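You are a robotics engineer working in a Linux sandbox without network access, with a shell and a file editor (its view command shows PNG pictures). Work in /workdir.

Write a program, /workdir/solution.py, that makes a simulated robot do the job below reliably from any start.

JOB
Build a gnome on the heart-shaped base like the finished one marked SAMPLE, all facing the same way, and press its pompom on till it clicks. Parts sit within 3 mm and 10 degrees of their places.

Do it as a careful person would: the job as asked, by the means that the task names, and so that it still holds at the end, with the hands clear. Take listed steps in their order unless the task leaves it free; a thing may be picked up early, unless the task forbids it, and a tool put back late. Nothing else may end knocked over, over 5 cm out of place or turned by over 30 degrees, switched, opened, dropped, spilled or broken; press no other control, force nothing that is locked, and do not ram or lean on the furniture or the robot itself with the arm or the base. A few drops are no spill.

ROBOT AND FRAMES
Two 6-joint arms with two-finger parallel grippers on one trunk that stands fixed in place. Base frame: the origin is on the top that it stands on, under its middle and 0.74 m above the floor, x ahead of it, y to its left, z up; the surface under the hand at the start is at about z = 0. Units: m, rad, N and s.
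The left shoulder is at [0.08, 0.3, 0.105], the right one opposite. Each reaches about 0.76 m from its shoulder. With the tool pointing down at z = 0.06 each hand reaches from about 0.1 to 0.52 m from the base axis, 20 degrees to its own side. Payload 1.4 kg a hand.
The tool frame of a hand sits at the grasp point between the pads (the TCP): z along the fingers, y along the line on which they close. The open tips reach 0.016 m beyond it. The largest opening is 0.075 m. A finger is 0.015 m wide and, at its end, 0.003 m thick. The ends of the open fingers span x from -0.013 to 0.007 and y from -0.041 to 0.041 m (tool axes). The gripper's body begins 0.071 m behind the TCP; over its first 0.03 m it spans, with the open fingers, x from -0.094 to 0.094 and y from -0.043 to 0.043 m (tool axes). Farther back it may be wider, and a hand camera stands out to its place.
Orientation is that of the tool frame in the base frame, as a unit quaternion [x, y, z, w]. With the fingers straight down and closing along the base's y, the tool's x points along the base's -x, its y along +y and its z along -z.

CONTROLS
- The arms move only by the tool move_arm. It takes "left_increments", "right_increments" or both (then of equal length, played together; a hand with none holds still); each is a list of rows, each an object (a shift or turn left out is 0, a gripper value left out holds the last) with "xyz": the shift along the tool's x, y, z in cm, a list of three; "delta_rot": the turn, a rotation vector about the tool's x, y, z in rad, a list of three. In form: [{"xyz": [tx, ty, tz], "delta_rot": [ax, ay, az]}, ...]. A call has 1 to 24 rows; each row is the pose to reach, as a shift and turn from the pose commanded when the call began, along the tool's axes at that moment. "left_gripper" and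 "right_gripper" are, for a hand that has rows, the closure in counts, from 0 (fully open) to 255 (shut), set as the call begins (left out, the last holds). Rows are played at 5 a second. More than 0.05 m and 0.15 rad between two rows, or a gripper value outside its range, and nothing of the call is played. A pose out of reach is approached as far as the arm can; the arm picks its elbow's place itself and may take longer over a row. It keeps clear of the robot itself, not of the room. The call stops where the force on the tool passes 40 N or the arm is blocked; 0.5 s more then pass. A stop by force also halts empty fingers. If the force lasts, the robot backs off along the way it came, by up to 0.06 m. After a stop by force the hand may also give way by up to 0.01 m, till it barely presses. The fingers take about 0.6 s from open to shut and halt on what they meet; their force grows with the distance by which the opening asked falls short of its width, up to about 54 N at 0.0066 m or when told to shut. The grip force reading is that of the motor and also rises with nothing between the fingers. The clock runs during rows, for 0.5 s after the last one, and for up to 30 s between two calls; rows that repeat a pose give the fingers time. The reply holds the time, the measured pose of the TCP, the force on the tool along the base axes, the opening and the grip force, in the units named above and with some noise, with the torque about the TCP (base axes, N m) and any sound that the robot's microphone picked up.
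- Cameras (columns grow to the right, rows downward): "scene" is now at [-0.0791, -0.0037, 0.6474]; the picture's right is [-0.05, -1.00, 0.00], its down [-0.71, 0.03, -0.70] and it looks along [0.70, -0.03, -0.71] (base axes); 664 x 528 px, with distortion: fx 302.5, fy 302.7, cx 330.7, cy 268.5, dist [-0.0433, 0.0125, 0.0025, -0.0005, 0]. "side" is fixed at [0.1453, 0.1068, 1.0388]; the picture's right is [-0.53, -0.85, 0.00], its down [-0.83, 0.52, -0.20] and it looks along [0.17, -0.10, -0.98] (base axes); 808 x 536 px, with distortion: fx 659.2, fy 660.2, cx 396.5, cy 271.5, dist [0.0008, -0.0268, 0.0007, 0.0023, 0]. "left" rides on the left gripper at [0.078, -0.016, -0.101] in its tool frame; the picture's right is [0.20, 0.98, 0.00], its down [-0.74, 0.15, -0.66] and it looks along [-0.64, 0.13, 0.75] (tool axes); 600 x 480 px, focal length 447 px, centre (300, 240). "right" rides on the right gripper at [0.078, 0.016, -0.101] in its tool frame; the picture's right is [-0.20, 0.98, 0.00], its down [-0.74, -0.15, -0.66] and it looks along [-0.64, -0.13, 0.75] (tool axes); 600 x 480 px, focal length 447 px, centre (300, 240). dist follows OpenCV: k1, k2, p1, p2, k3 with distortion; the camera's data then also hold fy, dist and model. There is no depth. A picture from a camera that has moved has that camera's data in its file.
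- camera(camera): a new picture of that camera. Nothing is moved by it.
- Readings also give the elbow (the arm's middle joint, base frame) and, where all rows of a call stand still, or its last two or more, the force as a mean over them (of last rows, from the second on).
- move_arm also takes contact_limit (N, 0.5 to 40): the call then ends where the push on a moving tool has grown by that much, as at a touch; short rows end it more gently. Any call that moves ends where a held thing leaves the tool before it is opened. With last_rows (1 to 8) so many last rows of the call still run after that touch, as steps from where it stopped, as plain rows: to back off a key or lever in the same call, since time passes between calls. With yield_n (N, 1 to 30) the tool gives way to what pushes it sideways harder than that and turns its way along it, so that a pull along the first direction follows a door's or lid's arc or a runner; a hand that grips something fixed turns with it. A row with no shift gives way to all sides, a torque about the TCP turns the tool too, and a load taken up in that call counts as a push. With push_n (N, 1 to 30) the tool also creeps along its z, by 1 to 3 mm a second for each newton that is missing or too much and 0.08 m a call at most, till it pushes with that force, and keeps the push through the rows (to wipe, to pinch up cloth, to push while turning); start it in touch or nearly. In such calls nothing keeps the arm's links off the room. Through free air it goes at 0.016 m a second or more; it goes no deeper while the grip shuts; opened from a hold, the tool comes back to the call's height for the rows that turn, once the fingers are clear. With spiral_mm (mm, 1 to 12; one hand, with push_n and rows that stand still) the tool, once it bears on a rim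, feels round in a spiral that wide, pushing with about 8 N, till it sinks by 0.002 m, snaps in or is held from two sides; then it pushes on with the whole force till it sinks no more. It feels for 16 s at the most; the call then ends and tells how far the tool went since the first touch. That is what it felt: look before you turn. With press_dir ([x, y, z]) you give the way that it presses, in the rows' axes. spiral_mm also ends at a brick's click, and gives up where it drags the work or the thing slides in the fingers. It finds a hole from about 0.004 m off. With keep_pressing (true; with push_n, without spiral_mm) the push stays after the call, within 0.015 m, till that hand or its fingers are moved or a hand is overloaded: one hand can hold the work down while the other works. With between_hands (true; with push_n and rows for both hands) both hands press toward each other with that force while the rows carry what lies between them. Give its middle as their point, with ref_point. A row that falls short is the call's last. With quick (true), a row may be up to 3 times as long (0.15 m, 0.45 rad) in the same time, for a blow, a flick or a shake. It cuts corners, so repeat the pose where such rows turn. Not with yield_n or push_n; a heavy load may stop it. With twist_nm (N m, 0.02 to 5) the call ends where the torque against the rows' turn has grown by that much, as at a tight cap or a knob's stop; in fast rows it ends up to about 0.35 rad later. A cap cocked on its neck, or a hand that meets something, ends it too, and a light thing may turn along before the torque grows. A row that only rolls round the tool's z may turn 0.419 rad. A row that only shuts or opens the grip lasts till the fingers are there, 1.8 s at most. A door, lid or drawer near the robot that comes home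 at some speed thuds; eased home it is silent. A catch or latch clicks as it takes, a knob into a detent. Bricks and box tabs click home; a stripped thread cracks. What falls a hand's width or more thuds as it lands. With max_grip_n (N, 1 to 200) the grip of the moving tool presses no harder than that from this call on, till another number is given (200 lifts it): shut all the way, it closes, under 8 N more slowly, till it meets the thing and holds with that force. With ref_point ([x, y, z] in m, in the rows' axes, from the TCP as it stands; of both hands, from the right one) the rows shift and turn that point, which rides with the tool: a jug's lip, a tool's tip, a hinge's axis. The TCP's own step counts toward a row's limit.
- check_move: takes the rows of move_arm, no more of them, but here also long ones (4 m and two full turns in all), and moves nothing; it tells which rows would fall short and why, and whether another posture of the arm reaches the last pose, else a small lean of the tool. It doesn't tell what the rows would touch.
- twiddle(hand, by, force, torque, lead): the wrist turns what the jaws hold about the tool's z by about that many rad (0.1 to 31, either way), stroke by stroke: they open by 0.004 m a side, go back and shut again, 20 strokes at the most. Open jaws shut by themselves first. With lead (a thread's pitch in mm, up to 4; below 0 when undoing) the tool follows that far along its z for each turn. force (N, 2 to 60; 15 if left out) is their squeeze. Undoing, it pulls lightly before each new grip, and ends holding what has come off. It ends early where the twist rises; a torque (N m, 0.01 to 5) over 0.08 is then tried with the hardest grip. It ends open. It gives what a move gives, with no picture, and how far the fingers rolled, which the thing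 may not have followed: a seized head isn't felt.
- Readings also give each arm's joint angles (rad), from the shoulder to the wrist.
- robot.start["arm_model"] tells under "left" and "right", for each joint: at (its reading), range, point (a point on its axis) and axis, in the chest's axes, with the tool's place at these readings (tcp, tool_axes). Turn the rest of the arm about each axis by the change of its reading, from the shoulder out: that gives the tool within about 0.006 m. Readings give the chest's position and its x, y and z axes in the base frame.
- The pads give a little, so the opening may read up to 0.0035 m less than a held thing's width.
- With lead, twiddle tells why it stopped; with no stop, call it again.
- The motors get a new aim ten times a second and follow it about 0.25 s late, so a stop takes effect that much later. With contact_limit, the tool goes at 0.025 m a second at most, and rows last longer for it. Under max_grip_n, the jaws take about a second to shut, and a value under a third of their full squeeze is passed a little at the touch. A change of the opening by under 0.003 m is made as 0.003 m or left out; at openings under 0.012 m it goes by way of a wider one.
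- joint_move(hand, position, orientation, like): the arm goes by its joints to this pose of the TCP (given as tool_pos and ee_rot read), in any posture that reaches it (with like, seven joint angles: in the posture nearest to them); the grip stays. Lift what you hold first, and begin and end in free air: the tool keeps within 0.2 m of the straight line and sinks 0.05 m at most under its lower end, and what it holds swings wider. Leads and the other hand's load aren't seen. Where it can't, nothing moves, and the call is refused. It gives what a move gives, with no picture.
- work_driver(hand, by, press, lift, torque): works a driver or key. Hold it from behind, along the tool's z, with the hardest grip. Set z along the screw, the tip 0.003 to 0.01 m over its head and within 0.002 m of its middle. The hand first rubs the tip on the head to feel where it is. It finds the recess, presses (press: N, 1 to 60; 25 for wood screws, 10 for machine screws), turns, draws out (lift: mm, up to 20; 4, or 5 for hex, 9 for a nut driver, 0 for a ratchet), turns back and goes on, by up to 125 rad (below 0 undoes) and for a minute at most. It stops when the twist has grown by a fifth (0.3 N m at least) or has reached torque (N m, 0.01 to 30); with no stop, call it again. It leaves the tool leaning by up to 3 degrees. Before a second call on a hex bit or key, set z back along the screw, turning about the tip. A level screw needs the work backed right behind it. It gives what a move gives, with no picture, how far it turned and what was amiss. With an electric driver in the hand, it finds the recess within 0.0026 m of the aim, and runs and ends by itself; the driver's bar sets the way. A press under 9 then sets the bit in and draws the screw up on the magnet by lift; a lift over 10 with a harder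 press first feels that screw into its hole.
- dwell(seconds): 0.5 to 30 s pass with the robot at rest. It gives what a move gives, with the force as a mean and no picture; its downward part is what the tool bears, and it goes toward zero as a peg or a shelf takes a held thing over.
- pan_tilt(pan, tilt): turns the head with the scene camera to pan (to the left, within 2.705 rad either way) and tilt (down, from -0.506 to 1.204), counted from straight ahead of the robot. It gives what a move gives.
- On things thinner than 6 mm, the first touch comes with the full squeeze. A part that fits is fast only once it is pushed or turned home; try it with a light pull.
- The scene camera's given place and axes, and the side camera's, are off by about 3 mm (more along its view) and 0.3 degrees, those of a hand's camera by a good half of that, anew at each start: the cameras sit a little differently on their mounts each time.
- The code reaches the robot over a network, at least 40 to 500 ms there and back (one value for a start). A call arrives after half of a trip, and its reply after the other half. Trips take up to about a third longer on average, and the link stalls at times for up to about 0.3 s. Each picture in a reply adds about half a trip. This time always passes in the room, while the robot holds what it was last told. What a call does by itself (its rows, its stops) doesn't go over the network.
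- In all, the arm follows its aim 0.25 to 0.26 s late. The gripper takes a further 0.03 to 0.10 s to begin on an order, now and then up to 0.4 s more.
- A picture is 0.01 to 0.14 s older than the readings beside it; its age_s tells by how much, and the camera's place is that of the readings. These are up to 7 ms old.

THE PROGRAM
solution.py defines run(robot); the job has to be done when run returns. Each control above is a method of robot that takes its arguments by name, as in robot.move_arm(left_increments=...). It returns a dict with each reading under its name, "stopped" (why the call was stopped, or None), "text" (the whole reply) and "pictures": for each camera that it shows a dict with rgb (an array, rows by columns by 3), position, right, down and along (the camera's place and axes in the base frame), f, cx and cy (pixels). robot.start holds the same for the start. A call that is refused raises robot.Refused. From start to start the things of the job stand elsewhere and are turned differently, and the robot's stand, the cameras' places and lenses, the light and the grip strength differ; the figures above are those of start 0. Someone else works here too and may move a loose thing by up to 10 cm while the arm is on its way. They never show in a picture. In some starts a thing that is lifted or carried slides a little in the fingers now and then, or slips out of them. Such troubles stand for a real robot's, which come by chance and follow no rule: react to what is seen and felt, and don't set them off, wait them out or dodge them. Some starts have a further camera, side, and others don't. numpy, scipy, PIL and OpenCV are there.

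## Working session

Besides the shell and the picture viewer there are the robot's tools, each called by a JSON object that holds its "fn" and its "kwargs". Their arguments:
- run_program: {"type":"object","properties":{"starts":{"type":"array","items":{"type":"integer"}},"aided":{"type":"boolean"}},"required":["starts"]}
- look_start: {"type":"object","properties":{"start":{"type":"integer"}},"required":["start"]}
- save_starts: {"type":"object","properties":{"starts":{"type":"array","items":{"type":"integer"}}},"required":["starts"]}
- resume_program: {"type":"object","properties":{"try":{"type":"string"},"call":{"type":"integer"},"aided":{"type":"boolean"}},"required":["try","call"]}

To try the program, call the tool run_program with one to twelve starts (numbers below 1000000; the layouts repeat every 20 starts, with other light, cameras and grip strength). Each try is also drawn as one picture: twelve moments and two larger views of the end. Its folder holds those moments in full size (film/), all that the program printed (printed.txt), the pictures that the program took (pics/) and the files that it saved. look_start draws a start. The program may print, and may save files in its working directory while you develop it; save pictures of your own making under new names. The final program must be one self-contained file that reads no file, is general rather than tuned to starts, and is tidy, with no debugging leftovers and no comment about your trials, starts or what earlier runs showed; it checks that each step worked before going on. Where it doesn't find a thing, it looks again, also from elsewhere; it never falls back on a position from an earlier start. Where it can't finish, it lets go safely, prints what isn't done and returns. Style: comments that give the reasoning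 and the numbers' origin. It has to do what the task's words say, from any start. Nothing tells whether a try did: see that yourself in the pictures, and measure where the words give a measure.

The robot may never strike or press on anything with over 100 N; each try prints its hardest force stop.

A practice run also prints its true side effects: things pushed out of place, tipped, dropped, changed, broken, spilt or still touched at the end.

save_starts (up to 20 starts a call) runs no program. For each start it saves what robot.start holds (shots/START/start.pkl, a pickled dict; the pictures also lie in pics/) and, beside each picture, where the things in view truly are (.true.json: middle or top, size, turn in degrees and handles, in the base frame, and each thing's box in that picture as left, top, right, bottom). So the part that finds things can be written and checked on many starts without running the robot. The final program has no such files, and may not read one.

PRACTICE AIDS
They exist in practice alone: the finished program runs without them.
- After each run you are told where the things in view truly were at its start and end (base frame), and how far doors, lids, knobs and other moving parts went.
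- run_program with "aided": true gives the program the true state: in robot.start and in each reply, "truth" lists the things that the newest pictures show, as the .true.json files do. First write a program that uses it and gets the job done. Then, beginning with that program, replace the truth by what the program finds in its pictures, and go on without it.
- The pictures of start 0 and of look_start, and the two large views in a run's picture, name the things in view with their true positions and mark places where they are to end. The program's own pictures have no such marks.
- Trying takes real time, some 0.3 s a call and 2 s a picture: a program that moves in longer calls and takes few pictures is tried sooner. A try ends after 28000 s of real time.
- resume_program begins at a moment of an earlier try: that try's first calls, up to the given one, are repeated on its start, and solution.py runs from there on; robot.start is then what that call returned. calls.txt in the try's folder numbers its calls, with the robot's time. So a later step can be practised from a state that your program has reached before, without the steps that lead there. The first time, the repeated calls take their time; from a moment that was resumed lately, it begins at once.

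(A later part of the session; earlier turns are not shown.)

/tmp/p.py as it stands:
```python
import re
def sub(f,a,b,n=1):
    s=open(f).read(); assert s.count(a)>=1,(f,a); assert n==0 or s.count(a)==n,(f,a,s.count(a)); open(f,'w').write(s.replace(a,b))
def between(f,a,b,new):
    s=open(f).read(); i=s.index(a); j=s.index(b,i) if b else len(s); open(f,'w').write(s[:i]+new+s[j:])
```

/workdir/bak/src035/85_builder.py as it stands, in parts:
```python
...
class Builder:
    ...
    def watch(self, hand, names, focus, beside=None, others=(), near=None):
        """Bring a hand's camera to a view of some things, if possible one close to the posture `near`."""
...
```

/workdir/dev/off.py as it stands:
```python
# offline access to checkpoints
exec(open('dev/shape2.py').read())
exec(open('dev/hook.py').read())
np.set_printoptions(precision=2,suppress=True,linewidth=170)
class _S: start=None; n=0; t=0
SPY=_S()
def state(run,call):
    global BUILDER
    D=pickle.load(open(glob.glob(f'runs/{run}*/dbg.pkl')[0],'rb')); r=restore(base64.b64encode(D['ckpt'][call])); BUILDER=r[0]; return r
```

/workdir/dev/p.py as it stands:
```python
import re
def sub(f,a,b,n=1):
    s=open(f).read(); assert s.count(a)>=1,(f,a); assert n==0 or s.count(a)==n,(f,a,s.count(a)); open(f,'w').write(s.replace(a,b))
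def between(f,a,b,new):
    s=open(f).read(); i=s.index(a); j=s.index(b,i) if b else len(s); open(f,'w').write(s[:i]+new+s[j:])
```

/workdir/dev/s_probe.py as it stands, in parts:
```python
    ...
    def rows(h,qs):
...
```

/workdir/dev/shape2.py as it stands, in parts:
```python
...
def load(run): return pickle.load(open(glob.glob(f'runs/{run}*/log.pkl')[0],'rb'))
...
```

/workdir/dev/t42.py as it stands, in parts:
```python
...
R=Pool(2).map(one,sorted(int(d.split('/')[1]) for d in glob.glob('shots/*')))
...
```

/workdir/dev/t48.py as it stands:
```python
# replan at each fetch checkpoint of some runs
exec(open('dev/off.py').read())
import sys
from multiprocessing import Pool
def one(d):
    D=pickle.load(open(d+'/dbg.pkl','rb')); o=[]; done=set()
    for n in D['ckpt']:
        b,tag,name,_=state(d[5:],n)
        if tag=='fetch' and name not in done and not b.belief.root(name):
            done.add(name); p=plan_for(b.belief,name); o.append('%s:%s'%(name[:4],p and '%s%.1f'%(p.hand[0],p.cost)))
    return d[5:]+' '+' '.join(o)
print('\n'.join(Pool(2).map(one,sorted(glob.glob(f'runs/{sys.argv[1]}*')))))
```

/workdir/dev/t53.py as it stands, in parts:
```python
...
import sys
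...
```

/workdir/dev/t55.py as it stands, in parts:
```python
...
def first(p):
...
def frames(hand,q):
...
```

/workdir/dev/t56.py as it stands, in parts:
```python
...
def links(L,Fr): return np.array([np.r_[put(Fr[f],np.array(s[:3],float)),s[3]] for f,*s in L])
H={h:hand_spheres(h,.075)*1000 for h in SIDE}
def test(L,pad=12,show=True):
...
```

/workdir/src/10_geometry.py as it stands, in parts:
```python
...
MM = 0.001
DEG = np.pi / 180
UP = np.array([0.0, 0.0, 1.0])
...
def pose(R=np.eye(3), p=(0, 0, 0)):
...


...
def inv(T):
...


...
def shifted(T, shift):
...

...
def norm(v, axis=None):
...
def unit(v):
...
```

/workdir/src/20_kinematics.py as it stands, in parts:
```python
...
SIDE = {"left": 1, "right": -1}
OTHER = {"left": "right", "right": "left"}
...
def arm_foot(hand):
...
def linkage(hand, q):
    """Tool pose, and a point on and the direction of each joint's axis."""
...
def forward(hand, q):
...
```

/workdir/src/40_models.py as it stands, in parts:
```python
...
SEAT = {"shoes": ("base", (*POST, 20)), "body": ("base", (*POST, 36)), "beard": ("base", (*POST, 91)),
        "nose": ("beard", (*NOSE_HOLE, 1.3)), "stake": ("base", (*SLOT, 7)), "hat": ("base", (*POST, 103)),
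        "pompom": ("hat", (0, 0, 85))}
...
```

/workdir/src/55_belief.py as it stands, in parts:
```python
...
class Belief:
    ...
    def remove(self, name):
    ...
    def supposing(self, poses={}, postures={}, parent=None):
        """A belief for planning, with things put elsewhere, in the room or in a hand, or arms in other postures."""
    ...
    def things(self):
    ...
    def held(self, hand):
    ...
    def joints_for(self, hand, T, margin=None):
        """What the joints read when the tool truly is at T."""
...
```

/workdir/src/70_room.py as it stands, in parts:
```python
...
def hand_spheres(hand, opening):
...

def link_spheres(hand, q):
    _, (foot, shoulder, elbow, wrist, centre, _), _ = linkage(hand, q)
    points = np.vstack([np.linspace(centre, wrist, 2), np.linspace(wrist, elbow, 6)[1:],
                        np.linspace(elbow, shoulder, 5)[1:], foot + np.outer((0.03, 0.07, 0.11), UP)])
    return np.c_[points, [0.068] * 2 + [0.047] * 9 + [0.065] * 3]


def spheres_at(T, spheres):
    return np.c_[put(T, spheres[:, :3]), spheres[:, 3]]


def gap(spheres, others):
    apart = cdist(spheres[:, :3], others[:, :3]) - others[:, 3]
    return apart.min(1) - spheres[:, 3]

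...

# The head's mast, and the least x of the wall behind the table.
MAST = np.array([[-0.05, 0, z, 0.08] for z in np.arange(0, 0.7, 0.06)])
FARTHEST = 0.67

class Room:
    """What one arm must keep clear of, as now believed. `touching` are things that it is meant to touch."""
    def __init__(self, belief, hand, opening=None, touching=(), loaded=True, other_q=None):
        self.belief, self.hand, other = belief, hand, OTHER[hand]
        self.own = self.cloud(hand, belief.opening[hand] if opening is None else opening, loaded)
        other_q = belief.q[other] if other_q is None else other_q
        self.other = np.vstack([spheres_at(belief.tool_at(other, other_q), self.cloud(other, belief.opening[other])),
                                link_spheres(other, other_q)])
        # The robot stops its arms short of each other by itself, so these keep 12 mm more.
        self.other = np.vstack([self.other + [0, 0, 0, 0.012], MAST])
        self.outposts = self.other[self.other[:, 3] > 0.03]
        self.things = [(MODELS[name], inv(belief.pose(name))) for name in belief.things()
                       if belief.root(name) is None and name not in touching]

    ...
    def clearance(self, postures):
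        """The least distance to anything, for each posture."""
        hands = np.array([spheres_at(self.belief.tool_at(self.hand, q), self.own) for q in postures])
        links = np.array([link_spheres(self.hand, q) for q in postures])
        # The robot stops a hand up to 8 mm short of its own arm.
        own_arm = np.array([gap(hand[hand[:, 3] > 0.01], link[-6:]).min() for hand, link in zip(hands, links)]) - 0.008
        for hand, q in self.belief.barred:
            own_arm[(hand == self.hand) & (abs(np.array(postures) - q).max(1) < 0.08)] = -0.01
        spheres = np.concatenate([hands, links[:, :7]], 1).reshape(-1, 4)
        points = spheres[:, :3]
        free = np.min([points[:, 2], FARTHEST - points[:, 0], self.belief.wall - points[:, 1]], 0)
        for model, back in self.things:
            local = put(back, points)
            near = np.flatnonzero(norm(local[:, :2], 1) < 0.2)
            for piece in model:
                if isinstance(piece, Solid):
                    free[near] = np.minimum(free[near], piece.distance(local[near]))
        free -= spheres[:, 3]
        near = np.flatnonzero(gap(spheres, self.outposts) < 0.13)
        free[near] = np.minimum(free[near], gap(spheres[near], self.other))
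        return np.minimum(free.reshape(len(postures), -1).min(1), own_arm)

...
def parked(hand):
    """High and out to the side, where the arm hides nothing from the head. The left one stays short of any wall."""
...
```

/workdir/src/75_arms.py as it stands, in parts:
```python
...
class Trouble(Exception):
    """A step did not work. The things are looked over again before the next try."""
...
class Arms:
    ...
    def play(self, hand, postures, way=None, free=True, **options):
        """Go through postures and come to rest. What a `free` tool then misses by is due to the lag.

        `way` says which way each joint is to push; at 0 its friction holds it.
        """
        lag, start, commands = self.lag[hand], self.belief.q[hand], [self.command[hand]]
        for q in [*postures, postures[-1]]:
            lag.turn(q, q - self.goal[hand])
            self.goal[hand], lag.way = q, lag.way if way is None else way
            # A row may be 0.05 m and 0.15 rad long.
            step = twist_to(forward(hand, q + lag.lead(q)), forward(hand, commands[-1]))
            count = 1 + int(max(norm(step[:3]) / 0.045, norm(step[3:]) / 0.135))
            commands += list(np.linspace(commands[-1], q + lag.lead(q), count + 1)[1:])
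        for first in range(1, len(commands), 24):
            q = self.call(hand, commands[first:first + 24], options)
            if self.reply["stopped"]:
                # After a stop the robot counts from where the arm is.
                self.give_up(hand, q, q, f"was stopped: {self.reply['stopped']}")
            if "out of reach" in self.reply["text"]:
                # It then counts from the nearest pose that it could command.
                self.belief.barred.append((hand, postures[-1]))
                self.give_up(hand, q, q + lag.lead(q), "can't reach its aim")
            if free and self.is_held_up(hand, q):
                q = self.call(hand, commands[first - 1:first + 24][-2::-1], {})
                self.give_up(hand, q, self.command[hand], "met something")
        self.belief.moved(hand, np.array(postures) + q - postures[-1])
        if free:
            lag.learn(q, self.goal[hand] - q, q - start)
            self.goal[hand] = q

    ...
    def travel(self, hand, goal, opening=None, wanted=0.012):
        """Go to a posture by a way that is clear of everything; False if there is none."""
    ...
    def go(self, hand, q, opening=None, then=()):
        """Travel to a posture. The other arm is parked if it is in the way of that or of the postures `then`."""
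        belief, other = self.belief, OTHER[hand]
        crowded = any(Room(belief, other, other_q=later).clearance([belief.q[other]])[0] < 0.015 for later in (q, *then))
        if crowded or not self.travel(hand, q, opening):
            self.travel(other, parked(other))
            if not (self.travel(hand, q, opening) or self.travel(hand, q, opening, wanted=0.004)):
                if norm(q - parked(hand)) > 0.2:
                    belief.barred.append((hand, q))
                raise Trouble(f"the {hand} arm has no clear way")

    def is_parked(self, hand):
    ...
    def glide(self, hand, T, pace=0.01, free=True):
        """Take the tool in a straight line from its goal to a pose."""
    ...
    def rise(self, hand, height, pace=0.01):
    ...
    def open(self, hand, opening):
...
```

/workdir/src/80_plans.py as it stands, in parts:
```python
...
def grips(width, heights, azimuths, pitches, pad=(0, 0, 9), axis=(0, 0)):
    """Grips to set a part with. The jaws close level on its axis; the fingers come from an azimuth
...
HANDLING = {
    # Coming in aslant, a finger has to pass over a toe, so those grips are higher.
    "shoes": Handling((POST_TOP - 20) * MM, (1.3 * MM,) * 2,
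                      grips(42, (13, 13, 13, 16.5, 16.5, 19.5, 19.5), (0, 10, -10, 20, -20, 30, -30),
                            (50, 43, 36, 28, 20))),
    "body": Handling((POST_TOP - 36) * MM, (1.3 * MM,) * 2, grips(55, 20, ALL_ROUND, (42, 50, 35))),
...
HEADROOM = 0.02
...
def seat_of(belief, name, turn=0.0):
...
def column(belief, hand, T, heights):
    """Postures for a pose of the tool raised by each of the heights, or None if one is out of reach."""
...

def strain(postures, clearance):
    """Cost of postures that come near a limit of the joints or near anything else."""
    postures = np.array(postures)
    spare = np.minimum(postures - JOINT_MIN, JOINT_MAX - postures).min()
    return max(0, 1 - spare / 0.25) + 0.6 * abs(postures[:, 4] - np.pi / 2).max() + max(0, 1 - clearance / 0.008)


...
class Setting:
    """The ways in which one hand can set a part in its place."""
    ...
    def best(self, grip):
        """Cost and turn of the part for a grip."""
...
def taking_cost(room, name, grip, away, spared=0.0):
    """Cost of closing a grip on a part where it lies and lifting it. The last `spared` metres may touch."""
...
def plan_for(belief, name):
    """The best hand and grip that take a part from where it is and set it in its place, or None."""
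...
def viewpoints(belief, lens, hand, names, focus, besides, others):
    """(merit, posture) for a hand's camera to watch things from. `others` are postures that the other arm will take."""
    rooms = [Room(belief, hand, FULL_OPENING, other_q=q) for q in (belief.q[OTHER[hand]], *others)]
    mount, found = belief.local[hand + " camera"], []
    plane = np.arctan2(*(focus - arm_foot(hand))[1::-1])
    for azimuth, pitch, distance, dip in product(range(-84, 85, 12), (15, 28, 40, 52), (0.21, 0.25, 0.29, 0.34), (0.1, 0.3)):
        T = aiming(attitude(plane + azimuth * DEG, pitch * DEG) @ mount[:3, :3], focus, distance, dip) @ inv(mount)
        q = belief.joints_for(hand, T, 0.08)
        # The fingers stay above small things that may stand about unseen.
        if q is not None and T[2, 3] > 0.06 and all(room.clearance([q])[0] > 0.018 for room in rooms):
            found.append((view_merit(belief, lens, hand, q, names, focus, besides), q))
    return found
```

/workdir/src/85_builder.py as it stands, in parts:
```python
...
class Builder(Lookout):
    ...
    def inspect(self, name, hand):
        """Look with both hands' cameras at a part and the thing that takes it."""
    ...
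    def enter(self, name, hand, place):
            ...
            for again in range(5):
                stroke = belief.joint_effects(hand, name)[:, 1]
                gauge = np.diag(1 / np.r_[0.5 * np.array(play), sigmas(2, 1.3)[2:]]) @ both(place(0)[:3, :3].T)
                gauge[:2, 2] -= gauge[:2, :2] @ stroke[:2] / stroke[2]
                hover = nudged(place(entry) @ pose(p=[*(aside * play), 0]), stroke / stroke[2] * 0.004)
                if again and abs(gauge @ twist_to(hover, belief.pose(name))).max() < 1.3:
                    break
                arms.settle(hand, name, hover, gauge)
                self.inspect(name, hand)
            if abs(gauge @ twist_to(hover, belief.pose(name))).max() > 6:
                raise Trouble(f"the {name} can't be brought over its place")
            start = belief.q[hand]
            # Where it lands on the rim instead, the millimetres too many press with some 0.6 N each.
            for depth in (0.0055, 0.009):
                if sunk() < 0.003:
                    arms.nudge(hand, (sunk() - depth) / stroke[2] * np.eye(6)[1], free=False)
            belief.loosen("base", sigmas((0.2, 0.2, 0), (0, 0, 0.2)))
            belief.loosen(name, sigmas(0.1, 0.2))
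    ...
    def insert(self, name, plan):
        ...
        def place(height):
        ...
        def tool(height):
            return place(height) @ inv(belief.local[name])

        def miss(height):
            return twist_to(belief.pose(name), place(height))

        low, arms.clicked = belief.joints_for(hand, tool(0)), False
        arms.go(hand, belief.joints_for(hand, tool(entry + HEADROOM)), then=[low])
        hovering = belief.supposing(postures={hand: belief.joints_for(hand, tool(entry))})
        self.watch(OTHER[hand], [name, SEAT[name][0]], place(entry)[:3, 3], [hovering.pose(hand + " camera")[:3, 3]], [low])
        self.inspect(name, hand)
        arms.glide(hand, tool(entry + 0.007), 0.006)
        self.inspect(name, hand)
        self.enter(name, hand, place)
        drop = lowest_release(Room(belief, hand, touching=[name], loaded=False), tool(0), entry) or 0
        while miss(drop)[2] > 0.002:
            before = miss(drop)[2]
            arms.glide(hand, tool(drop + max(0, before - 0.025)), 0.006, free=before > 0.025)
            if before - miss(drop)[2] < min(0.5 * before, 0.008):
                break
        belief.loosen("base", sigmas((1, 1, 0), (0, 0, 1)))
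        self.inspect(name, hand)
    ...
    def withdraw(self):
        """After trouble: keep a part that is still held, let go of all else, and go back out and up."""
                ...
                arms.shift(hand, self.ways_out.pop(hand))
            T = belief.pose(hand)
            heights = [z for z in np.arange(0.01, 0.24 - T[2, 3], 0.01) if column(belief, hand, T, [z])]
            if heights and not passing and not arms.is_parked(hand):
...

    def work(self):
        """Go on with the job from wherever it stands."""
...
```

```bash
cd /workdir && cat > dev/t57.py <<'E'
exec(open('dev/t56.py').read().split("L=[(1")[0])
L=[(1,0,0,0,42),(2,62,0,-74,42),(2,55,0,-40,40),(2,0,0,-37,44),(2,0,0,0,50),(3,200,0,60,46),(3,155,0,60,53),(3,110,0,60,56),(3,60,0,55,62),(3,12,0,30,80)]+[(4,0,0,z,50) for z in (198,132,66,0)]+[(5,0,0,z,65) for z in (30,70,110)]
test(L)
P=pickle.load(open('runs/048_start0/probe1.pkl','rb')); rows=[]
for k,p in enumerate(P):
    f=first(p); m=p['m']
    if f is not None and (f<3 or 'body' not in p['text']): continue
    q=(p['R'][m][f-2]+p['R'][m][f-1])/2 if f else p['R'][m][-1]; Fr=frames(m,q); Fr[:,:3,3]*=1000
    Hs=spheres_at(Fr[0],H[m]); Ls=links(L,Fr); M=MAST*1000
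    g={'mast hand':gap(Hs,M).min(),'mast link':gap(Ls[:10],M).min(),'upper hand':gap(Hs[Hs[:,3]>10],Ls[-7:-3]).min(),'foot hand':gap(Hs[Hs[:,3]>10],Ls[-3:]).min(),'own finger':gap(Hs[Hs[:,3]<10],Ls[-7:]).min(),'own link':gap(Ls[:5],Ls[-7:]).min(),'fore hand':gap(Hs,Ls[6:10]).min(),'table':(np.vstack([Hs,Ls[:5]])@[0,0,1,-1]).min()}
    rows.append((bool(f),k%4<2,g,q,Fr))
pickle.dump(rows,open('/tmp/rows.pkl','wb'))
for mast in (1,0):
    print('mast' if mast else 'own'); ok=[r[2] for r in rows if not r[0] and r[1]==mast]; B=[r[2] for r in rows if r[0] and r[1]==mast]
    print(' least allowed',{k:round(min(g[k] for g in ok)) for k in ok[0]})
    by={}
    for g in B: k=min(set(g)-{'table'},key=g.get); by.setdefault(k,[]).append(g[k])
    for k,v in by.items(): print(' ',k,len(v),np.percentile(v,[0,10,50,90,97,100]).round())
E
python3 dev/t57.py
```

```text
boundary [-64.00 -58.00 -41.00 -25.00 -12.00  -7.00  -3.00   2.00]
None 248 [-64.00 -34.00 -22.00 -12.00]
(1, 0, 0, 0, 42) 26 [-34.00 -23.00 -15.00 -12.00]
(2, 62, 0, -74, 42) 181 [-42.00 -20.00 -11.00  -5.00]
(2, 55, 0, -40, 40) 65 [-38.00 -20.00 -11.00  -4.00]
(2, 0, 0, -37, 44) 16 [-27.00 -15.00 -10.00  -2.00]
(2, 0, 0, 0, 50) 59 [-34.00 -14.00  -6.00  -2.00]
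(3, 200, 0, 60, 46) 16 [-27.00 -18.00  -8.00  -2.00]
(3, 155, 0, 60, 53) 33 [-44.00 -30.00 -20.00   2.00]
(3, 110, 0, 60, 56) 14 [-43.00 -26.00 -15.00  -6.00]
(3, 60, 0, 55, 62) 1 [-23.00 -23.00 -23.00 -23.00]
(3, 12, 0, 30, 80) 16 [-28.00 -14.00  -1.00   1.00]
(4, 0, 0, 198, 50) 1 [-29.00 -29.00 -29.00 -29.00]
mast
 least allowed {'mast hand': -80, 'mast link': -84, 'upper hand': 10, 'foot hand': 7, 'own finger': 55, 'own link': 37, 'fore hand': 29, 'table': -1}
  mast hand 141 [-84.00 -66.00 -38.00  -6.00   1.00  25.00]
  mast link 61 [-112.00  -92.00  -59.00  -23.00   -2.00   28.00]
  upper hand 2 [-5.00 -4.00 -3.00 -2.00 -2.00 -2.00]
  own finger 1 [16.00 16.00 16.00 16.00 16.00 16.00]
  foot hand 1 [-19.00 -19.00 -19.00 -19.00 -19.00 -19.00]
own
 least allowed {'mast hand': -14, 'mast link': -61, 'upper hand': -23, 'foot hand': -25, 'own finger': -7, 'own link': -12, 'fore hand': 29, 'table': -7}
  foot hand 37 [-42.00 -20.00 -11.00  -4.00  16.00  24.00]
  upper hand 68 [-26.00 -17.00  -6.00  17.00  22.00  25.00]
  mast link 5 [-50.00 -43.00 -16.00 -13.00 -12.00 -11.00]
  own finger 6 [-8.00 -7.00 -6.00 -5.00 -5.00 -5.00]
  mast hand 1 [22.00 22.00 22.00 22.00 22.00 22.00]
  own link 1 [26.00 26.00 26.00 26.00 26.00 26.00]
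```

```bash
cd /workdir && cat > dev/t58.py <<'E'
exec(open('dev/t56.py').read().split("L=[(1")[0])
L=[(1,0,0,0,36),(2,62,0,-74,38),(2,55,0,-40,34),(2,0,0,-37,38),(2,0,0,0,44)]
rows=pickle.load(open('/tmp/rows.pkl','rb'))
PP=pickle.load(open('runs/048_start0/probe1.pkl','rb')); hands=[p['m'] for p in PP if not(first(p) is not None and (first(p)<3 or 'body' not in p['text']))]
C=np.array([np.vstack([spheres_at(r[4][0],H[m]),links(L,r[4])]) for r,m in zip(rows,hands)]); FR=np.array([np.vstack([r[4][4:],[np.eye(4)]]) for r in rows]); Yb=np.array([not r[0] for r in rows])
keep=np.r_[np.arange(0,len(H['left'])-79,3),np.arange(len(H['left'])-79,C.shape[1])]; C=C[:,keep]
def dist(S,F):
    W=np.einsum('nkab,kb->nka',FR[:,F][...,:3,:3],S[:,:3])+FR[:,F][...,:3,3]; D=W[:,:,None]-C[:,None,:,:3]; n=norm(D,3); return D,n,n-S[:,3][:,None]-C[:,None,:,3]
S=np.array([[0,0,z,45] for z in (0,60,120,180,240)]+[[0,0,30,60],[0,0,70,55],[30,0,100,50]]+[[-50,0,z,35] for z in (0,40,80,120,160,200,240,280,320,360,400,440)]+[[-20,30,0,20],[-20,-30,0,20]],float); F=np.array([0]*5+[1]*3+[2]*14)
m=v=0; steps=300
for it in range(steps):
    T=max(.5,5*(1-it/steps*1.5)); D,n,d=dist(S,F); lo=d.min((1,2)); w=np.exp(-(d-lo[:,None,None])/T); w/=w.sum((1,2),keepdims=True)
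    e=np.where(Yb,np.minimum(lo-2,0),lo); g=(e/np.hypot(e,4)*np.where(e>0,3,1))[:,None,None]*w; U=(g[...,None]*D/n[...,None]).sum(2)
    G=np.c_[np.einsum('nka,nkab->kb',U,FR[:,F][...,:3,:3]),-g.sum((0,2))]; G[:-2,1]=0
    m=.9*m+.1*G; v=.99*v+.01*G*G; S-=1*(1-.9*it/steps)*m/(np.sqrt(v/(1-.99**(it+1)))+1e-3)
print(np.percentile(lo[~Yb],[0,1,10,50,90,99,100]).round(),(lo[Yb]<-5).sum())
use=np.bincount(d[~Yb].min(2).argmin(1),minlength=len(S))
for s,f,u in zip(S,F,use): print(['upper','foot','base'][f],s.round(),u)
E
time python3 dev/t58.py
```

```text
[-27.00 -18.00 -10.00  -1.00   3.00  10.00  26.00] 12
upper [10.00  0.00 -5.00 34.00] 40
upper [-7.00  0.00 43.00 48.00] 16
upper [-9.00  0.00 95.00 37.00] 2
upper [ -7.00   0.00 187.00  38.00] 0
upper [  0.00   0.00 240.00  45.00] 0
foot [106.00   0.00  43.00  17.00] 32
foot [-11.00   0.00  54.00  43.00] 1
foot [28.00  0.00 98.00 38.00] 31
base [-1.00  0.00 20.00 59.00] 30
base [-22.00   0.00  53.00  46.00] 0
base [-13.00   0.00  82.00  42.00] 63
base [-31.00   0.00  64.00  44.00] 0
base [-23.00   0.00 147.00  20.00] 29
base [-23.00   0.00 176.00  13.00] 25
base [-43.00   0.00 223.00  20.00] 33
base [-67.00   0.00 274.00  20.00] 18
base [-76.00   0.00 325.00  12.00] 4
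base [-82.00   0.00 342.00   5.00] 0
base [-83.00   0.00 424.00   5.00] 0
base [-74.00   0.00 467.00  12.00] 0
base [ 4.00 16.00 14.00 37.00] 0
base [ -3.00 -20.00  14.00  37.00] 0
real	0m40.669s
user	0m35.650s
sys	0m2.906s
```

```bash
cd /workdir && cat > dev/t59.py <<'E'
# how many viewpoints has the watcher at each insert checkpoint
exec(open('dev/off.py').read())
import sys
from multiprocessing import Pool
def one(d):
    D=pickle.load(open(d+'/dbg.pkl','rb')); o=[]; done=set()
    for n in D['ckpt']:
        b,tag,name,_=state(d[5:],n); B=b.belief
        if tag=='insert' and name not in done:
            done.add(name); B.barred=[]; p=plan_for(B,name)
            if p is None: o.append(name[:4]+':noplan'); continue
            h=p.hand; e=HANDLING[name].entry; tool=lambda z:shifted(seat_of(B,name,p.turn),z*UP)@inv(B.local[name])
            low=B.joints_for(h,tool(0)); hov=B.supposing(postures={h:B.joints_for(h,tool(e))}); B.q[h]=B.joints_for(h,tool(e+HEADROOM))
            V=viewpoints(B,b.latest['left'],OTHER[h],[name,SEAT[name][0]],shifted(seat_of(B,name),e*UP)[:3,3],[hov.pose(h+' camera')[:3,3]],[low])
            o.append('%s:%s%d/%.1f'%(name[:4],h[0],len(V),max([v[0] for v in V]+[0])))
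    return d[9:]+' '+' '.join(o)
print('\n'.join(Pool(2).map(one,[d for a in sys.argv[1:] for d in sorted(glob.glob(f'runs/{a}*'))])))
E
time OMP_NUM_THREADS=1 python3 dev/t59.py 046 045_start4
```

```text
start37 shoe:l4/9.5
start49 shoe:l54/9.7 body:l40/9.5 bear:l40/9.7 nose:l51/7.7 stak:r29/8.8 hat:r49/9.0 pomp:l44/7.4
start50 shoe:l4/9.8 body:r61/9.7 bear:l0/0.0
start51 shoe:l51/9.8 body:r60/9.8 bear:l39/9.7 nose:l52/7.6 stak:r34/8.8 hat:r61/9.0 pomp:r43/7.7
start52 shoe:l24/9.5 body:r61/9.7 bear:l30/9.5 nose:r66/7.7 stak:r35/9.0 hat:r28/8.7 pomp:r46/7.7
start53 shoe:l28/9.4 body:l31/9.4 bear:l31/9.5 nose:r56/7.7 stak:r39/9.3 hat:r64/9.0 pomp:l42/7.6
start54 shoe:l50/9.6 body:l49/9.6 bear:l49/9.8 nose:l54/7.7 stak:r24/8.9 hat:r44/9.0 pomp:l47/7.5
start55 shoe:l3/9.1
start56 shoe:l3/8.8 body:r55/9.6 bear:l4/9.0 nose:r53/7.5 stak:r39/8.8 hat:r53/9.1 pomp:r41/7.6
start57 shoe:r50/9.9 body:r61/9.7 bear:l7/9.5 nose:r61/7.7 stak:r39/9.8 hat:r68/9.0 pomp:r44/7.7
start58 shoe:l88/9.8 body:r62/9.7 bear:l72/9.6 nose:l69/7.6 stak:r51/9.7 hat:r53/9.0 pomp:r47/7.6
start59 shoe:l34/9.7 body:r61/9.9 bear:l22/9.4 nose:r55/7.7 stak:r35/9.3 hat:r35/8.8 pomp:r44/7.7
start40 shoe:l26/9.4 body:r55/9.7 bear:l31/9.5 nose:r56/7.8 stak:r33/8.8 hat:r56/9.0 pomp:r43/7.7
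start41 shoe:l29/9.7 body:r69/9.8 bear:l8/9.4 nose:r59/7.7 stak:r38/9.7 hat:r69/9.0 pomp:r44/7.7
start42 shoe:l28/9.8 body:r69/9.9 bear:l22/9.4 nose:l35/7.7 stak:r36/9.5 hat:r56/9.0 pomp:l40/7.6
start43 shoe:l62/9.9 body:r62/9.8 bear:l37/9.7 nose:l54/7.7 stak:r39/9.5 hat:l64/9.1 pomp:l41/7.5
start44 shoe:r64/9.7 body:r65/9.7 bear:l17/9.5 nose:r60/7.6 stak:r46/9.8 hat:r38/8.8 pomp:r43/7.7
start45 shoe:l49/9.7 body:r53/9.6 bear:l43/9.8 nose:r44/7.5 stak:r45/9.8 hat:r58/9.0 pomp:r44/7.6
start46 shoe:l55/9.8 body:l52/9.6 bear:l52/9.7 nose:l63/7.7 stak:r29/8.7 hat:r48/9.0 pomp:l43/7.5
start47 shoe:l48/9.7 body:r60/9.8 bear:l23/9.5 nose:r55/7.7 stak:r37/9.2 hat:r58/9.0 pomp:r44/7.5
start48 shoe:l47/9.8 body:l34/9.5 bear:l34/9.7 nose:l36/8.1 stak:r38/8.9 hat:r58/9.1 pomp:l32/7.7
real	1m19.735s
user	2m20.109s
sys	0m1.110s
```

```bash
cd /workdir && grep -n "link_spheres\|MAST\|barred" src/*.py | cut -c1-170; cat > /tmp/e.py <<'E'
exec(open('dev/p.py').read())
f='src/70_room.py'
between(f,'def link_spheres','def spheres_at','''def link_spheres(hand, q):
    """Eleven for the wrist and forearm, then seven for the upper arm and foot. Their sizes, and the
    mast's, are those within which check_move says that an arm would meet the robot."""
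    _, (foot, shoulder, elbow, wrist, centre, _), axes = linkage(hand, q)
    # A motor stands out ahead of the wrist, and the forearm is cranked upward at the elbow.
    ahead, along = SIDE[hand] * axes[4], unit(wrist - elbow)
    crank = elbow + 0.04 * along + 0.045 * np.cross(along, axes[1])
    points = np.vstack([centre + 0.062 * ahead, (centre + wrist) / 2 + 0.055 * ahead, np.linspace(centre, wrist, 3),
                        np.linspace(wrist, crank, 6)[1:], (crank + elbow) / 2, np.linspace(elbow, shoulder, 5)[1:],
                        foot + np.outer((0.04, 0.1), UP), foot + 0.085 * np.cross(axes[1], UP) + 0.02 * UP])
    return np.c_[points, np.array([42, 40, 42, 44, 50, 46, 50, 54, 58, 66, 74, 50, 50, 52, 50, 65, 65, 42]) * MM]


''')
between(f,"# The head's mast",'FARTHEST =','''# The head's mast, which leans back from its foot, and the least x of the wall behind the table.
MAST = np.array([[0, 0, 20, 70], [-15, 0, 80, 58]] + [[max(-70, 20 - 0.27 * z), 0, z, 48] for z in range(130, 700, 50)]) * MM
''')
sub(f,'''        self.things = [''','''        # An arm may always leave the posture that it is in, and go to its parking place.
        self.barred = [q for whose, q in belief.barred
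                       if whose == hand and min(abs(q - safe).max() for safe in (belief.q[hand], parked(hand))) > 0.1]
        self.things = [''')
sub(f,'link[-6:]','link[11:]')
sub(f,'''        for hand, q in self.belief.barred:
            own_arm[(hand == self.hand) & (abs(np.array(postures) - q).max(1) < 0.08)] = -0.01
''','''        for q in self.barred:
            own_arm[abs(np.array(postures) - q).max(1) < 0.08] = -0.01
''')
sub(f,'links[:, :7]','links[:, :11]')
f='src/75_arms.py'
sub(f,'''                self.belief.barred.append((hand, postures[-1]))
''','''                in_the_way = "other arm" in self.reply["text"] and self.belief.held(hand)
                self.belief.barred.append((OTHER[hand], self.belief.q[OTHER[hand]]) if in_the_way else (hand, postures[-1]))
''')
sub(f,'''                if norm(q - parked(hand)) > 0.2:
                    belief.barred.append((hand, q))
''','''                belief.barred.append((hand, q))
''')
E
python3 /tmp/e.py
cat > dev/t60.py <<'E'
# the Room model against the check_move probes
exec(open('dev/off.py').read())
def first(p):
    r=re.findall(r'row (\d+)',p['text']); return int(r[0]) if r else None
b=state('046_start37',92)[0]; B=b.belief; B.barred=[]; B.wall=2
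for k in B.terms: B.terms[k]=B.terms[k]*0
for n in B.things(): B.remove(n)
B.opening={h:.075 for h in SIDE}
for f in ('probe','probe1'):
    out={}
    for k,p in enumerate(pickle.load(open(f'runs/048_start0/{f}.pkl','rb'))):
        n=first(p); m=p['m']
        if n is None or n<3 or 'joint' in p['text']: continue
        q=(p['R'][m][n-2]+p['R'][m][n-1])/2; R=Room(B,m,other_q=p['R'][OTHER[m]][-1])
        out.setdefault('arms' if f=='probe' else 'mast' if k%4<2 else 'own',[]).append(R.clearance([q])[0]*1000)
    for k,v in out.items(): print(k,len(v),np.percentile(v,[0,10,50,90,97,99,100]).round())
E
python3 dev/t60.py; python3 dev/t53.py | grep gap | cut -c1-60
```

```text
src/55_belief.py:33:        self.wall, self.barred = NEAREST_WALL, []
src/60_search.py:105:        for x, y, z, radius in np.vstack([link_spheres(hand, belief.q[hand]) for hand in SIDE]):
src/70_room.py:19:def link_spheres(hand, q):
src/70_room.py:43:MAST = np.array([[-0.05, 0, z, 0.08] for z in np.arange(0, 0.7, 0.06)])
src/70_room.py:55:                                link_spheres(other, other_q)])
src/70_room.py:57:        self.other = np.vstack([self.other + [0, 0, 0, 0.012], MAST])
src/70_room.py:71:        links = np.array([link_spheres(self.hand, q) for q in postures])
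src/70_room.py:74:        for hand, q in self.belief.barred:
src/75_arms.py:93:                self.belief.barred.append((hand, postures[-1]))
src/75_arms.py:142:                    belief.barred.append((hand, q))
src/75_arms.py:158:            self.belief.barred.append((holder, posture))
src/85_builder.py:117:        belief.barred.clear()
arms 676 [-64.00 -41.00 -24.00 -12.00  -6.00  -2.00   9.00]
mast 206 [-61.00 -43.00 -29.00 -15.00 -11.00  -9.00  11.00]
own 118 [-47.00 -27.00 -15.00   1.00  13.00  16.00  17.00]
046_start37 90 gap 6 link0 [-85.00  54.00 -73.00  16.00] L [
046_start37 93 gap 4 link0 [-85.00  54.00 -73.00  16.00] L [
046_start37 94 gap 3 link0 [-85.00  54.00 -73.00  16.00] L [
046_start37 95 gap 35 [ 10.00 -54.00 -73.00  16.00] [-85.00 
046_start37 96 gap 35 [ 10.00 -54.00 -73.00  16.00] [-85.00 
046_start37 98 gap 119 link0 link10 L [ 72.00  26.00  51.00 
046_start55 55 gap 2 link0 [-85.00  54.00 -73.00  16.00] L [
046_start55 58 gap -1 link0 [-85.00  54.00 -73.00  16.00] L 
046_start55 59 gap -1 link0 [-85.00  54.00 -73.00  16.00] L 
046_start55 61 gap 27 link0 [-85.00  54.00 -73.00  16.00] L 
046_start55 62 gap 7 link0 [-85.00  54.00 -73.00  16.00] L [
046_start55 64 gap 3 link0 [-85.00  54.00 -73.00  16.00] L [
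046_start55 66 gap 4 link0 [-85.00  54.00 -73.00  16.00] L [
```

```bash
cd /workdir && cat > /tmp/e.py <<'E'
exec(open('dev/p.py').read())
f='src/70_room.py'
sub(f,'''        # The robot stops a hand up to 8 mm short of its own arm.
        own_arm = np.array([gap(hand[hand[:, 3] > 0.01], link[11:]).min() for hand, link in zip(hands, links)]) - 0.008
''','''        own_arm = np.array([gap(np.vstack([hand, link[:5]]), link[11:]).min() for hand, link in zip(hands, links)])
''')
sub(f,'74, 50, 50, 52, 50, 65, 65, 42]','74, 52, 52, 60, 58, 72, 72, 52]')
E
python3 /tmp/e.py; python3 dev/t60.py; cat >> dev/t60.py <<'E'
for k,p in enumerate(pickle.load(open(f'runs/048_start0/probe1.pkl','rb'))):
    n=first(p); m=p['m']
    if n is None or n<3 or 'joint' in p['text']: continue
    q=(p['R'][m][n-2]+p['R'][m][n-1])/2; R=Room(B,m,other_q=p['R'][OTHER[m]][-1]); c=R.clearance([q])[0]*1000
    if c>2:
        H=np.vstack([spheres_at(forward(m,q),hand_spheres(m,.075)),link_spheres(m,q)[:5]]); L=link_spheres(m,q)[11:]; d=cdist(H[:,:3],L[:,:3])-H[:,3:]-L[:,3]; i,j=np.unravel_index(d.argmin(),d.shape)
        print(m,round(c),'own',j,'at',((H[i,:3]-arm_foot(m))*1000).round(),H[i,3],np.round(q/DEG),'lowest',H[(H[:,2]-H[:,3]).argmin()]*1000-np.r_[arm_foot(m),0]*1000)
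E
python3 dev/t60.py | tail -n +4
```

```text
arms 676 [-64.00 -41.00 -24.00 -12.00  -6.00  -2.00   9.00]
mast 206 [-61.00 -43.00 -29.00 -15.00 -11.00 -10.00  -8.00]
own 118 [-48.00 -34.00 -17.00 -11.00  -9.00  -6.00  -3.00]
```

```bash
cd /workdir && cat > /tmp/e.py <<'E'
exec(open('dev/p.py').read())
f='src/80_plans.py'
sub(f,'''    for azimuth, pitch, distance, dip in product(range(-84, 85, 12), (15, 28, 40, 52), (0.21, 0.25, 0.29, 0.34), (0.1, 0.3)):
''','''    for azimuth, pitch, distance, dip in product(range(-108, 109, 12), (15, 28, 40, 52),
                                                 (0.21, 0.25, 0.29, 0.34, 0.39), (0.1, 0.3)):
''')
f='src/85_builder.py'
between(f,'''            T = belief.pose(hand)
            heights =''','''    def work(self)''','''        # The arm with more room goes first, and so makes room for the other.
        for hand in sorted(SIDE, key=lambda hand: -Room(belief, hand).clearance([belief.q[hand]])[0]):
            if not (passing or arms.is_parked(hand)):
                arms.rise(hand, headroom(belief, hand), 0.015)
                arms.travel(hand, parked(hand))

''')
between(f,'''        hovering = belief.supposing''','''        self.inspect(name, hand)
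        arms.glide(hand, tool(entry + 0.007)''','''        hovering = belief.supposing(postures={hand: belief.joints_for(hand, tool(entry))})
        own_eye = hovering.pose(hand + " camera")[:3, 3]
        if not self.watch(OTHER[hand], [name, SEAT[name][0]], place(entry)[:3, 3], [own_eye], [low]):
            belief.barred.append((hand, low))
            raise Trouble(f"the {OTHER[hand]} hand can't watch the {name} being set")
''')
sub('src/80_plans.py','''def strain(postures''','''def headroom(belief, hand):
    """How far a tool can go straight up toward a height of 0.24 m, within its reach and clear of the robot."""
    room, T = Room(belief, hand, touching=belief.things()), belief.pose(hand)
    needed, height = min(0.01, room.clearance([belief.q[hand]])[0] - 0.002), 0
    for higher in np.arange(0.01, 0.24 - T[2, 3], 0.01):
        postures = column(belief, hand, T, [higher])
        if postures and room.clearance(postures)[0] < needed:
            break
        height = higher if postures else height
    return height


def strain(postures''')
E
python3 /tmp/e.py; time OMP_NUM_THREADS=1 python3 dev/t59.py 046 045_start41;  OMP_NUM_THREADS=1 python3 dev/t48.py 046
```

```text
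start37 shoe:l1/9.0
start49 shoe:l78/9.7 body:l59/9.5 bear:l61/9.7 nose:l76/7.7 stak:r54/8.9 hat:r57/9.0 pomp:l61/7.4
start50 shoe:l4/9.8 body:r81/9.7 bear:l0/0.0
start51 shoe:l65/9.8 body:r79/9.8 bear:l51/9.7 nose:l65/7.6 stak:r62/8.8 hat:r81/9.0 pomp:r57/7.7
start52 shoe:l35/9.5 body:r87/9.7 bear:l42/9.5 nose:r96/7.7 stak:r69/9.0 hat:r51/8.7 pomp:r65/7.7
start53 shoe:l40/9.4 body:l44/9.4 bear:l47/9.5 nose:r67/7.7 stak:r69/9.3 hat:r74/9.0 pomp:l57/7.6
start54 shoe:l76/9.6 body:l76/9.6 bear:l74/9.8 nose:l85/7.7 stak:r53/8.9 hat:r62/9.0 pomp:l64/7.5
start55 shoe:l2/6.0
start56 shoe:l3/8.8 body:r88/9.6 bear:l6/8.9 nose:r87/7.5 stak:r68/8.8 hat:r87/9.1 pomp:r63/7.6
start57 shoe:r70/9.9 body:r83/9.7 bear:l5/8.8 nose:r85/7.7 stak:r72/9.8 hat:r87/9.0 pomp:r55/7.7
start58 shoe:l100/9.8 body:r87/9.7 bear:l79/9.6 nose:l88/7.6 stak:r84/9.7 hat:r81/9.0 pomp:r64/7.6
start59 shoe:l44/9.7 body:r79/9.9 bear:l26/9.4 nose:r75/7.7 stak:r67/9.3 hat:r48/8.8 pomp:r56/7.7
start41 shoe:l30/9.7 body:r86/9.8 bear:l6/8.8 nose:r77/7.7 stak:r70/9.7 hat:r84/9.0 pomp:r53/7.7
046_start37 shoe:l3.8 body:r0.0
046_start49 shoe:l3.0 body:r0.5 bear:l0.3 nose:l0.4 stak:r0.4 hat:r1.2 pomp:l0.5
046_start50 shoe:l3.6 body:r0.2 bear:l1.1
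046_start51 shoe:l2.4 body:r0.1 bear:l0.3 nose:l1.2 stak:r0.1 hat:r1.1 pomp:r0.8
046_start52 shoe:l3.5 body:r0.1 bear:l0.8 nose:r0.4 stak:r0.1 hat:r0.9 pomp:r0.8
046_start53 shoe:l2.2 body:l0.4 bear:l0.4 nose:r0.4 stak:r0.2 hat:r1.0 pomp:l0.5
046_start54 shoe:l1.5 body:l0.2 bear:l0.3 nose:l1.2 stak:r0.5 hat:r1.4 pomp:l0.5
046_start55 shoe:l4.0
046_start56 shoe:None body:r0.4 bear:l3.5 nose:r0.3 stak:r0.1 hat:r0.9 pomp:r0.6
046_start57 shoe:l4.0 body:r0.1 bear:l0.6 nose:r0.7 stak:r0.1 hat:r0.9 pomp:r0.9
046_start58 shoe:l3.3 body:r0.4 bear:l1.1 nose:l1.2 stak:r0.4 hat:r0.8 pomp:r0.9
046_start59 shoe:l3.3 body:r0.4 bear:l0.5 nose:r0.4 stak:r0.1 hat:r0.9 pomp:r0.8
real	0m53.091s
user	1m39.546s
sys	0m0.590s
```

```bash
cd /workdir && grep -h "== take shoes" runs/046*/log.txt | cut -c10-90; cat > dev/t61.py <<'E'
exec(open('dev/off.py').read())
D=pickle.load(open('runs/046_start56/dbg.pkl','rb'))
for run in ('046_start56','046_start55','046_start49'):
  D=pickle.load(open(f'runs/{run}/dbg.pkl','rb'))
  n=[n for n in D['ckpt'] if state(run,n)[1:3]==('fetch','shoes')][0]; b=state(run,n)[0]; B=b.belief
  S=Setting(B,'shoes','left'); R=Room(B.supposing(postures={'right':parked('right')}),'left',.072)
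  print(run,[(round(taking_cost(R,'shoes',g,UP),1),round(S.best(g)[0],1)) for g in HANDLING['shoes'].grips[:15]])
  g=HANDLING['shoes'].grips[0]; q=B.joints_for('left',B.pose('shoes')@g.pose); H=np.vstack([spheres_at(forward('left',q),hand_spheres('left',.072)),link_spheres('left',q)[:5]]); L=link_spheres('left',q)[11:]; d=cdist(H[:,:3],L[:,:3])-H[:,3:]-L[:,3]; i,j=np.unravel_index(d.argmin(),d.shape); print(d.min(),i-len(H),j,q/DEG,B.pose('shoes')[:3,3])
E
python3 dev/t61.py
```

```text
== take shoes left cost 2.1 w 42 az 10 pitch 50 (world pitch 50) turn 0.0
== take shoes left cost 1.5 w 42 az -20 pitch 50 (world pitch 50) turn 0.0
== take shoes left cost 2.4 w 42 az -20 pitch 50 (world pitch 50) turn 0.0
== take shoes left cost 2.0 w 42 az -20 pitch 50 (world pitch 50) turn 0.0
== take shoes left cost 0.9 w 42 az 0 pitch 50 (world pitch 50) turn 0.0
== take shoes left cost 1.5 w 42 az 0 pitch 50 (world pitch 50) turn 0.0
== take shoes left cost 1.2 w 42 az 0 pitch 50 (world pitch 50) turn 0.0
== take shoes left cost 1.0 w 42 az 0 pitch 50 (world pitch 50) turn 0.0
== take shoes left cost 2.7 w 42 az 20 pitch 50 (world pitch 50) turn 0.0
== take shoes left cost 3.2 w 42 az -10 pitch 50 (world pitch 50) turn 0.0
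== take shoes right cost 2.1 w 42 az 30 pitch 50 (world pitch 50) turn 0.0
== take shoes left cost 2.0 w 42 az 0 pitch 50 (world pitch 50) turn 0.0
== take shoes left cost 2.0 w 42 az -20 pitch 50 (world pitch 50) turn 0.0
046_start56 [(np.float64(0.7), np.float64(inf)), (np.float64(0.6), np.float64(inf)), (np.float64(0.6), np.float64(inf)), (inf, np.float64(inf)), (inf, np.float64(inf)), (np.float64(0.8), np.float64(inf)), (np.float64(0.7), np.float64(inf)), (np.float64(0.7), np.float64(inf)), (inf, np.float64(inf)), (inf, np.float64(inf)), (inf, np.float64(2.7)), (np.float64(0.8), np.float64(inf)), (inf, np.float64(inf)), (inf, np.float64(inf)), (inf, np.float64(inf))]
0.00768326391492203 -9 6 [ 27.93 -26.41 157.52  -0.81 105.36  12.75] [0.33 0.20 0.02]
046_start55 [(inf, np.float64(0.5)), (inf, np.float64(1.3)), (inf, np.float64(1.8)), (inf, np.float64(2.2)), (inf, np.float64(3.1)), (inf, np.float64(1.0)), (inf, np.float64(1.8)), (inf, np.float64(2.4)), (inf, np.float64(3.1)), (np.float64(0.5), np.float64(inf)), (inf, np.float64(0.8)), (inf, np.float64(1.7)), (inf, np.float64(2.2)), (inf, np.float64(2.5)), (inf, np.float64(3.3))]
-0.04073722789826931 -9 6 [  9.71 -58.63 167.25  22.11  90.06   2.54] [0.26 0.27 0.02]
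046_start49 [(inf, np.float64(0.4)), (inf, np.float64(1.2)), (inf, np.float64(1.7)), (inf, np.float64(2.0)), (inf, np.float64(2.4)), (inf, np.float64(0.8)), (inf, np.float64(1.6)), (inf, np.float64(2.1)), (inf, np.float64(2.5)), (inf, np.float64(2.8)), (inf, np.float64(0.7)), (inf, np.float64(1.5)), (inf, np.float64(2.0)), (inf, np.float64(2.4)), (inf, np.float64(2.8))]
-0.04617423107841423 -9 6 [-32.26 -59.13 165.55  25.12  66.76 -26.20] [0.25 0.36 0.01]
```

```bash
cd /workdir && cat > dev/t62.py <<'E'
exec(open('dev/off.py').read())
def first(p):
    r=re.findall(r'row (\d+)',p['text']); return int(r[0]) if r else None
def clouds(m,q,w=.075): return np.vstack([spheres_at(forward(m,q),hand_spheres(m,w)),link_spheres(m,q)[:5]])*1000
def own(m,q):
    _,(foot,sh,el,*_),ax=linkage(m,q); return np.c_[np.vstack([np.linspace(el,sh,5)[1:],foot+np.outer((.05,.1),UP)])*1000,[42,42,50,42,45,45]]
rows=[]
for k,p in enumerate(pickle.load(open(f'runs/048_start0/probe1.pkl','rb'))):
    n=first(p); m=p['m']
    if n is None or n<3 or 'joint' in p['text'] or k%4<2: continue
    q=(p['R'][m][n-2]+p['R'][m][n-1])/2; H=clouds(m,q); O=own(m,q); g=gap(H,O); i=g.argmin()
    if g.min()>0 and gap(H,MAST*1000).min()>0:
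        rel=H[:,:3]-arm_foot(m)*1000; lo=(H[:,2]-H[:,3]).argmin()
        print(m[0],'gap %.0f'%g.min(),'nearest',rel[i].round(),H[i,3].round(),'lowest',rel[lo].round(),H[lo,3].round(),'q1 %.0f'%(q[0]/DEG))
E
python3 dev/t62.py | sort -k3 -n | tail -45
```

```text
l gap 3 nearest [ 85.00  13.00 121.00] 23.0 lowest [182.00  88.00  45.00] 0.0 q1 -20
l gap 3 nearest [ 87.00  -0.00 115.00] 23.0 lowest [201.00 -75.00  45.00] 0.0 q1 13
r gap 3 nearest [ 49.00  69.00 128.00] 23.0 lowest [156.00 157.00  89.00] 0.0 q1 54
r gap 3 nearest [-11.00 -65.00 108.00] 1.0 lowest [  23.00 -138.00   58.00] 0.0 q1 -108
l gap 4 nearest [ 24.00 -83.00 104.00] 23.0 lowest [ 166.00 -103.00   50.00] 0.0 q1 48
l gap 4 nearest [ 29.00 -83.00 113.00] 23.0 lowest [ 29.00 -83.00 113.00] 23.0 q1 71
l gap 4 nearest [65.00 30.00 65.00] 23.0 lowest [ 78.00 174.00  16.00] 0.0 q1 -61
l gap 4 nearest [84.00 -1.00 82.00] 23.0 lowest [179.00  76.00   6.00] 0.0 q1 -13
r gap 4 nearest [ 83.00  18.00 129.00] 23.0 lowest [191.00 -20.00  27.00] 0.0 q1 4
l gap 5 nearest [55.00 64.00 80.00] 23.0 lowest [ 50.00 212.00  40.00] 0.0 q1 -65
r gap 5 nearest [ 50.00  66.00 132.00] 23.0 lowest [180.00 116.00  67.00] 0.0 q1 35
r gap 5 nearest [ 72.00  27.00 139.00] 23.0 lowest [138.00  96.00  13.00] 0.0 q1 54
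r gap 5 nearest [ 76.00 -45.00 112.00] 23.0 lowest [ 101.00 -151.00    5.00] 0.0 q1 -50
r gap 5 nearest [ 84.00  25.00 123.00] 23.0 lowest [187.00 125.00  70.00] 0.0 q1 28
r gap 5 nearest [74.00 38.00 96.00] 16.0 lowest [113.00 127.00   2.00] 0.0 q1 23
l gap 6 nearest [ 48.00 -56.00 139.00] 23.0 lowest [ -37.00 -102.00   31.00] 0.0 q1 100
r gap 6 nearest [ 22.00 -73.00 134.00] 16.0 lowest [ 44.00 -70.00  45.00] 0.0 q1 -66
r gap 6 nearest [ 66.00 -57.00  84.00] 23.0 lowest [ 66.00 -57.00  84.00] 23.0 q1 -27
r gap 7 nearest [ 18.00 -88.00  90.00] 23.0 lowest [ 18.00 -88.00  90.00] 23.0 q1 -85
r gap 7 nearest [ 39.00 -83.00  92.00] 23.0 lowest [ 39.00 -83.00  92.00] 23.0 q1 -61
r gap 7 nearest [48.00 65.00 88.00] 16.0 lowest [129.00 122.00   4.00] 0.0 q1 34
l gap 8 nearest [ 42.00 -72.00  77.00] 23.0 lowest [ 167.00 -102.00   -6.00] 0.0 q1 26
r gap 9 nearest [ 41.00 -76.00 101.00] 16.0 lowest [ 58.00 -80.00  12.00] 0.0 q1 -47
l gap 12 nearest [ 41.00 -65.00  65.00] 16.0 lowest [  62.00 -118.00   -4.00] 0.0 q1 70
l gap 13 nearest [ 60.00 -59.00  61.00] 23.0 lowest [203.00 -62.00  38.00] 0.0 q1 38
r gap 13 nearest [ 18.00  87.00 122.00] 16.0 lowest [ 36.00 100.00  34.00] 0.0 q1 70
r gap 14 nearest [ 61.00 -53.00  46.00] 23.0 lowest [ 61.00 -53.00  46.00] 23.0 q1 -46
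l gap 17 nearest [ 23.00 -90.00 121.00] 16.0 lowest [  78.00 -168.00   31.00] 0.0 q1 78
l gap 17 nearest [-42.00  82.00 124.00] 16.0 lowest [-43.00 103.00  36.00] 0.0 q1 -109
l gap 19 nearest [-43.00  87.00 100.00] 16.0 lowest [ 12.00 156.00   4.00] 0.0 q1 -104
l gap 20 nearest [  5.00  97.00 108.00] 16.0 lowest [ 17.00 112.00  20.00] 0.0 q1 -77
l gap 22 nearest [-52.00  77.00 182.00] 23.0 lowest [-32.00 170.00  55.00] 0.0 q1 -81
l gap 24 nearest [  3.00 101.00  95.00] 16.0 lowest [-24.00 124.00  13.00] 0.0 q1 -95
l gap 24 nearest [  7.00 -97.00  81.00] 16.0 lowest [  -8.00 -202.00    6.00] 0.0 q1 67
r gap 24 nearest [   2.00 -100.00  124.00] 16.0 lowest [  10.00 -114.00   34.00] 0.0 q1 -92
r gap 26 nearest [ 66.00 -79.00 208.00] 50.0 lowest [  39.00 -115.00   37.00] 23.0 q1 -50
r gap 26 nearest [49.00 90.00 89.00] 16.0 lowest [ 20.00 136.00   1.00] 0.0 q1 65
l gap 28 nearest [-27.00 103.00 110.00] 16.0 lowest [ 35.00 170.00  18.00] 0.0 q1 -101
l gap 29 nearest [-11.00  98.00 140.00] 16.0 lowest [-28.00 191.00  51.00] 0.0 q1 -79
r gap 30 nearest [  26.00 -101.00  127.00] 16.0 lowest [  11.00 -187.00   31.00] 0.0 q1 -61
r gap 31 nearest [-38.00 -94.00 139.00] 16.0 lowest [ -20.00 -186.00   49.00] 0.0 q1 -122
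l gap 32 nearest [   6.00 -110.00  107.00] 16.0 lowest [   5.00 -204.00   18.00] 0.0 q1 77
r gap 33 nearest [ 34.00  99.00 136.00] 16.0 lowest [-34.00 165.00  47.00] 0.0 q1 83
r gap 33 nearest [ 91.00 -61.00  99.00] 16.0 lowest [155.00 -92.00  -9.00] 0.0 q1 -55
r gap 38 nearest [ 55.00 -90.00  39.00] 23.0 lowest [ 55.00 -90.00  39.00] 23.0 q1 -75
```

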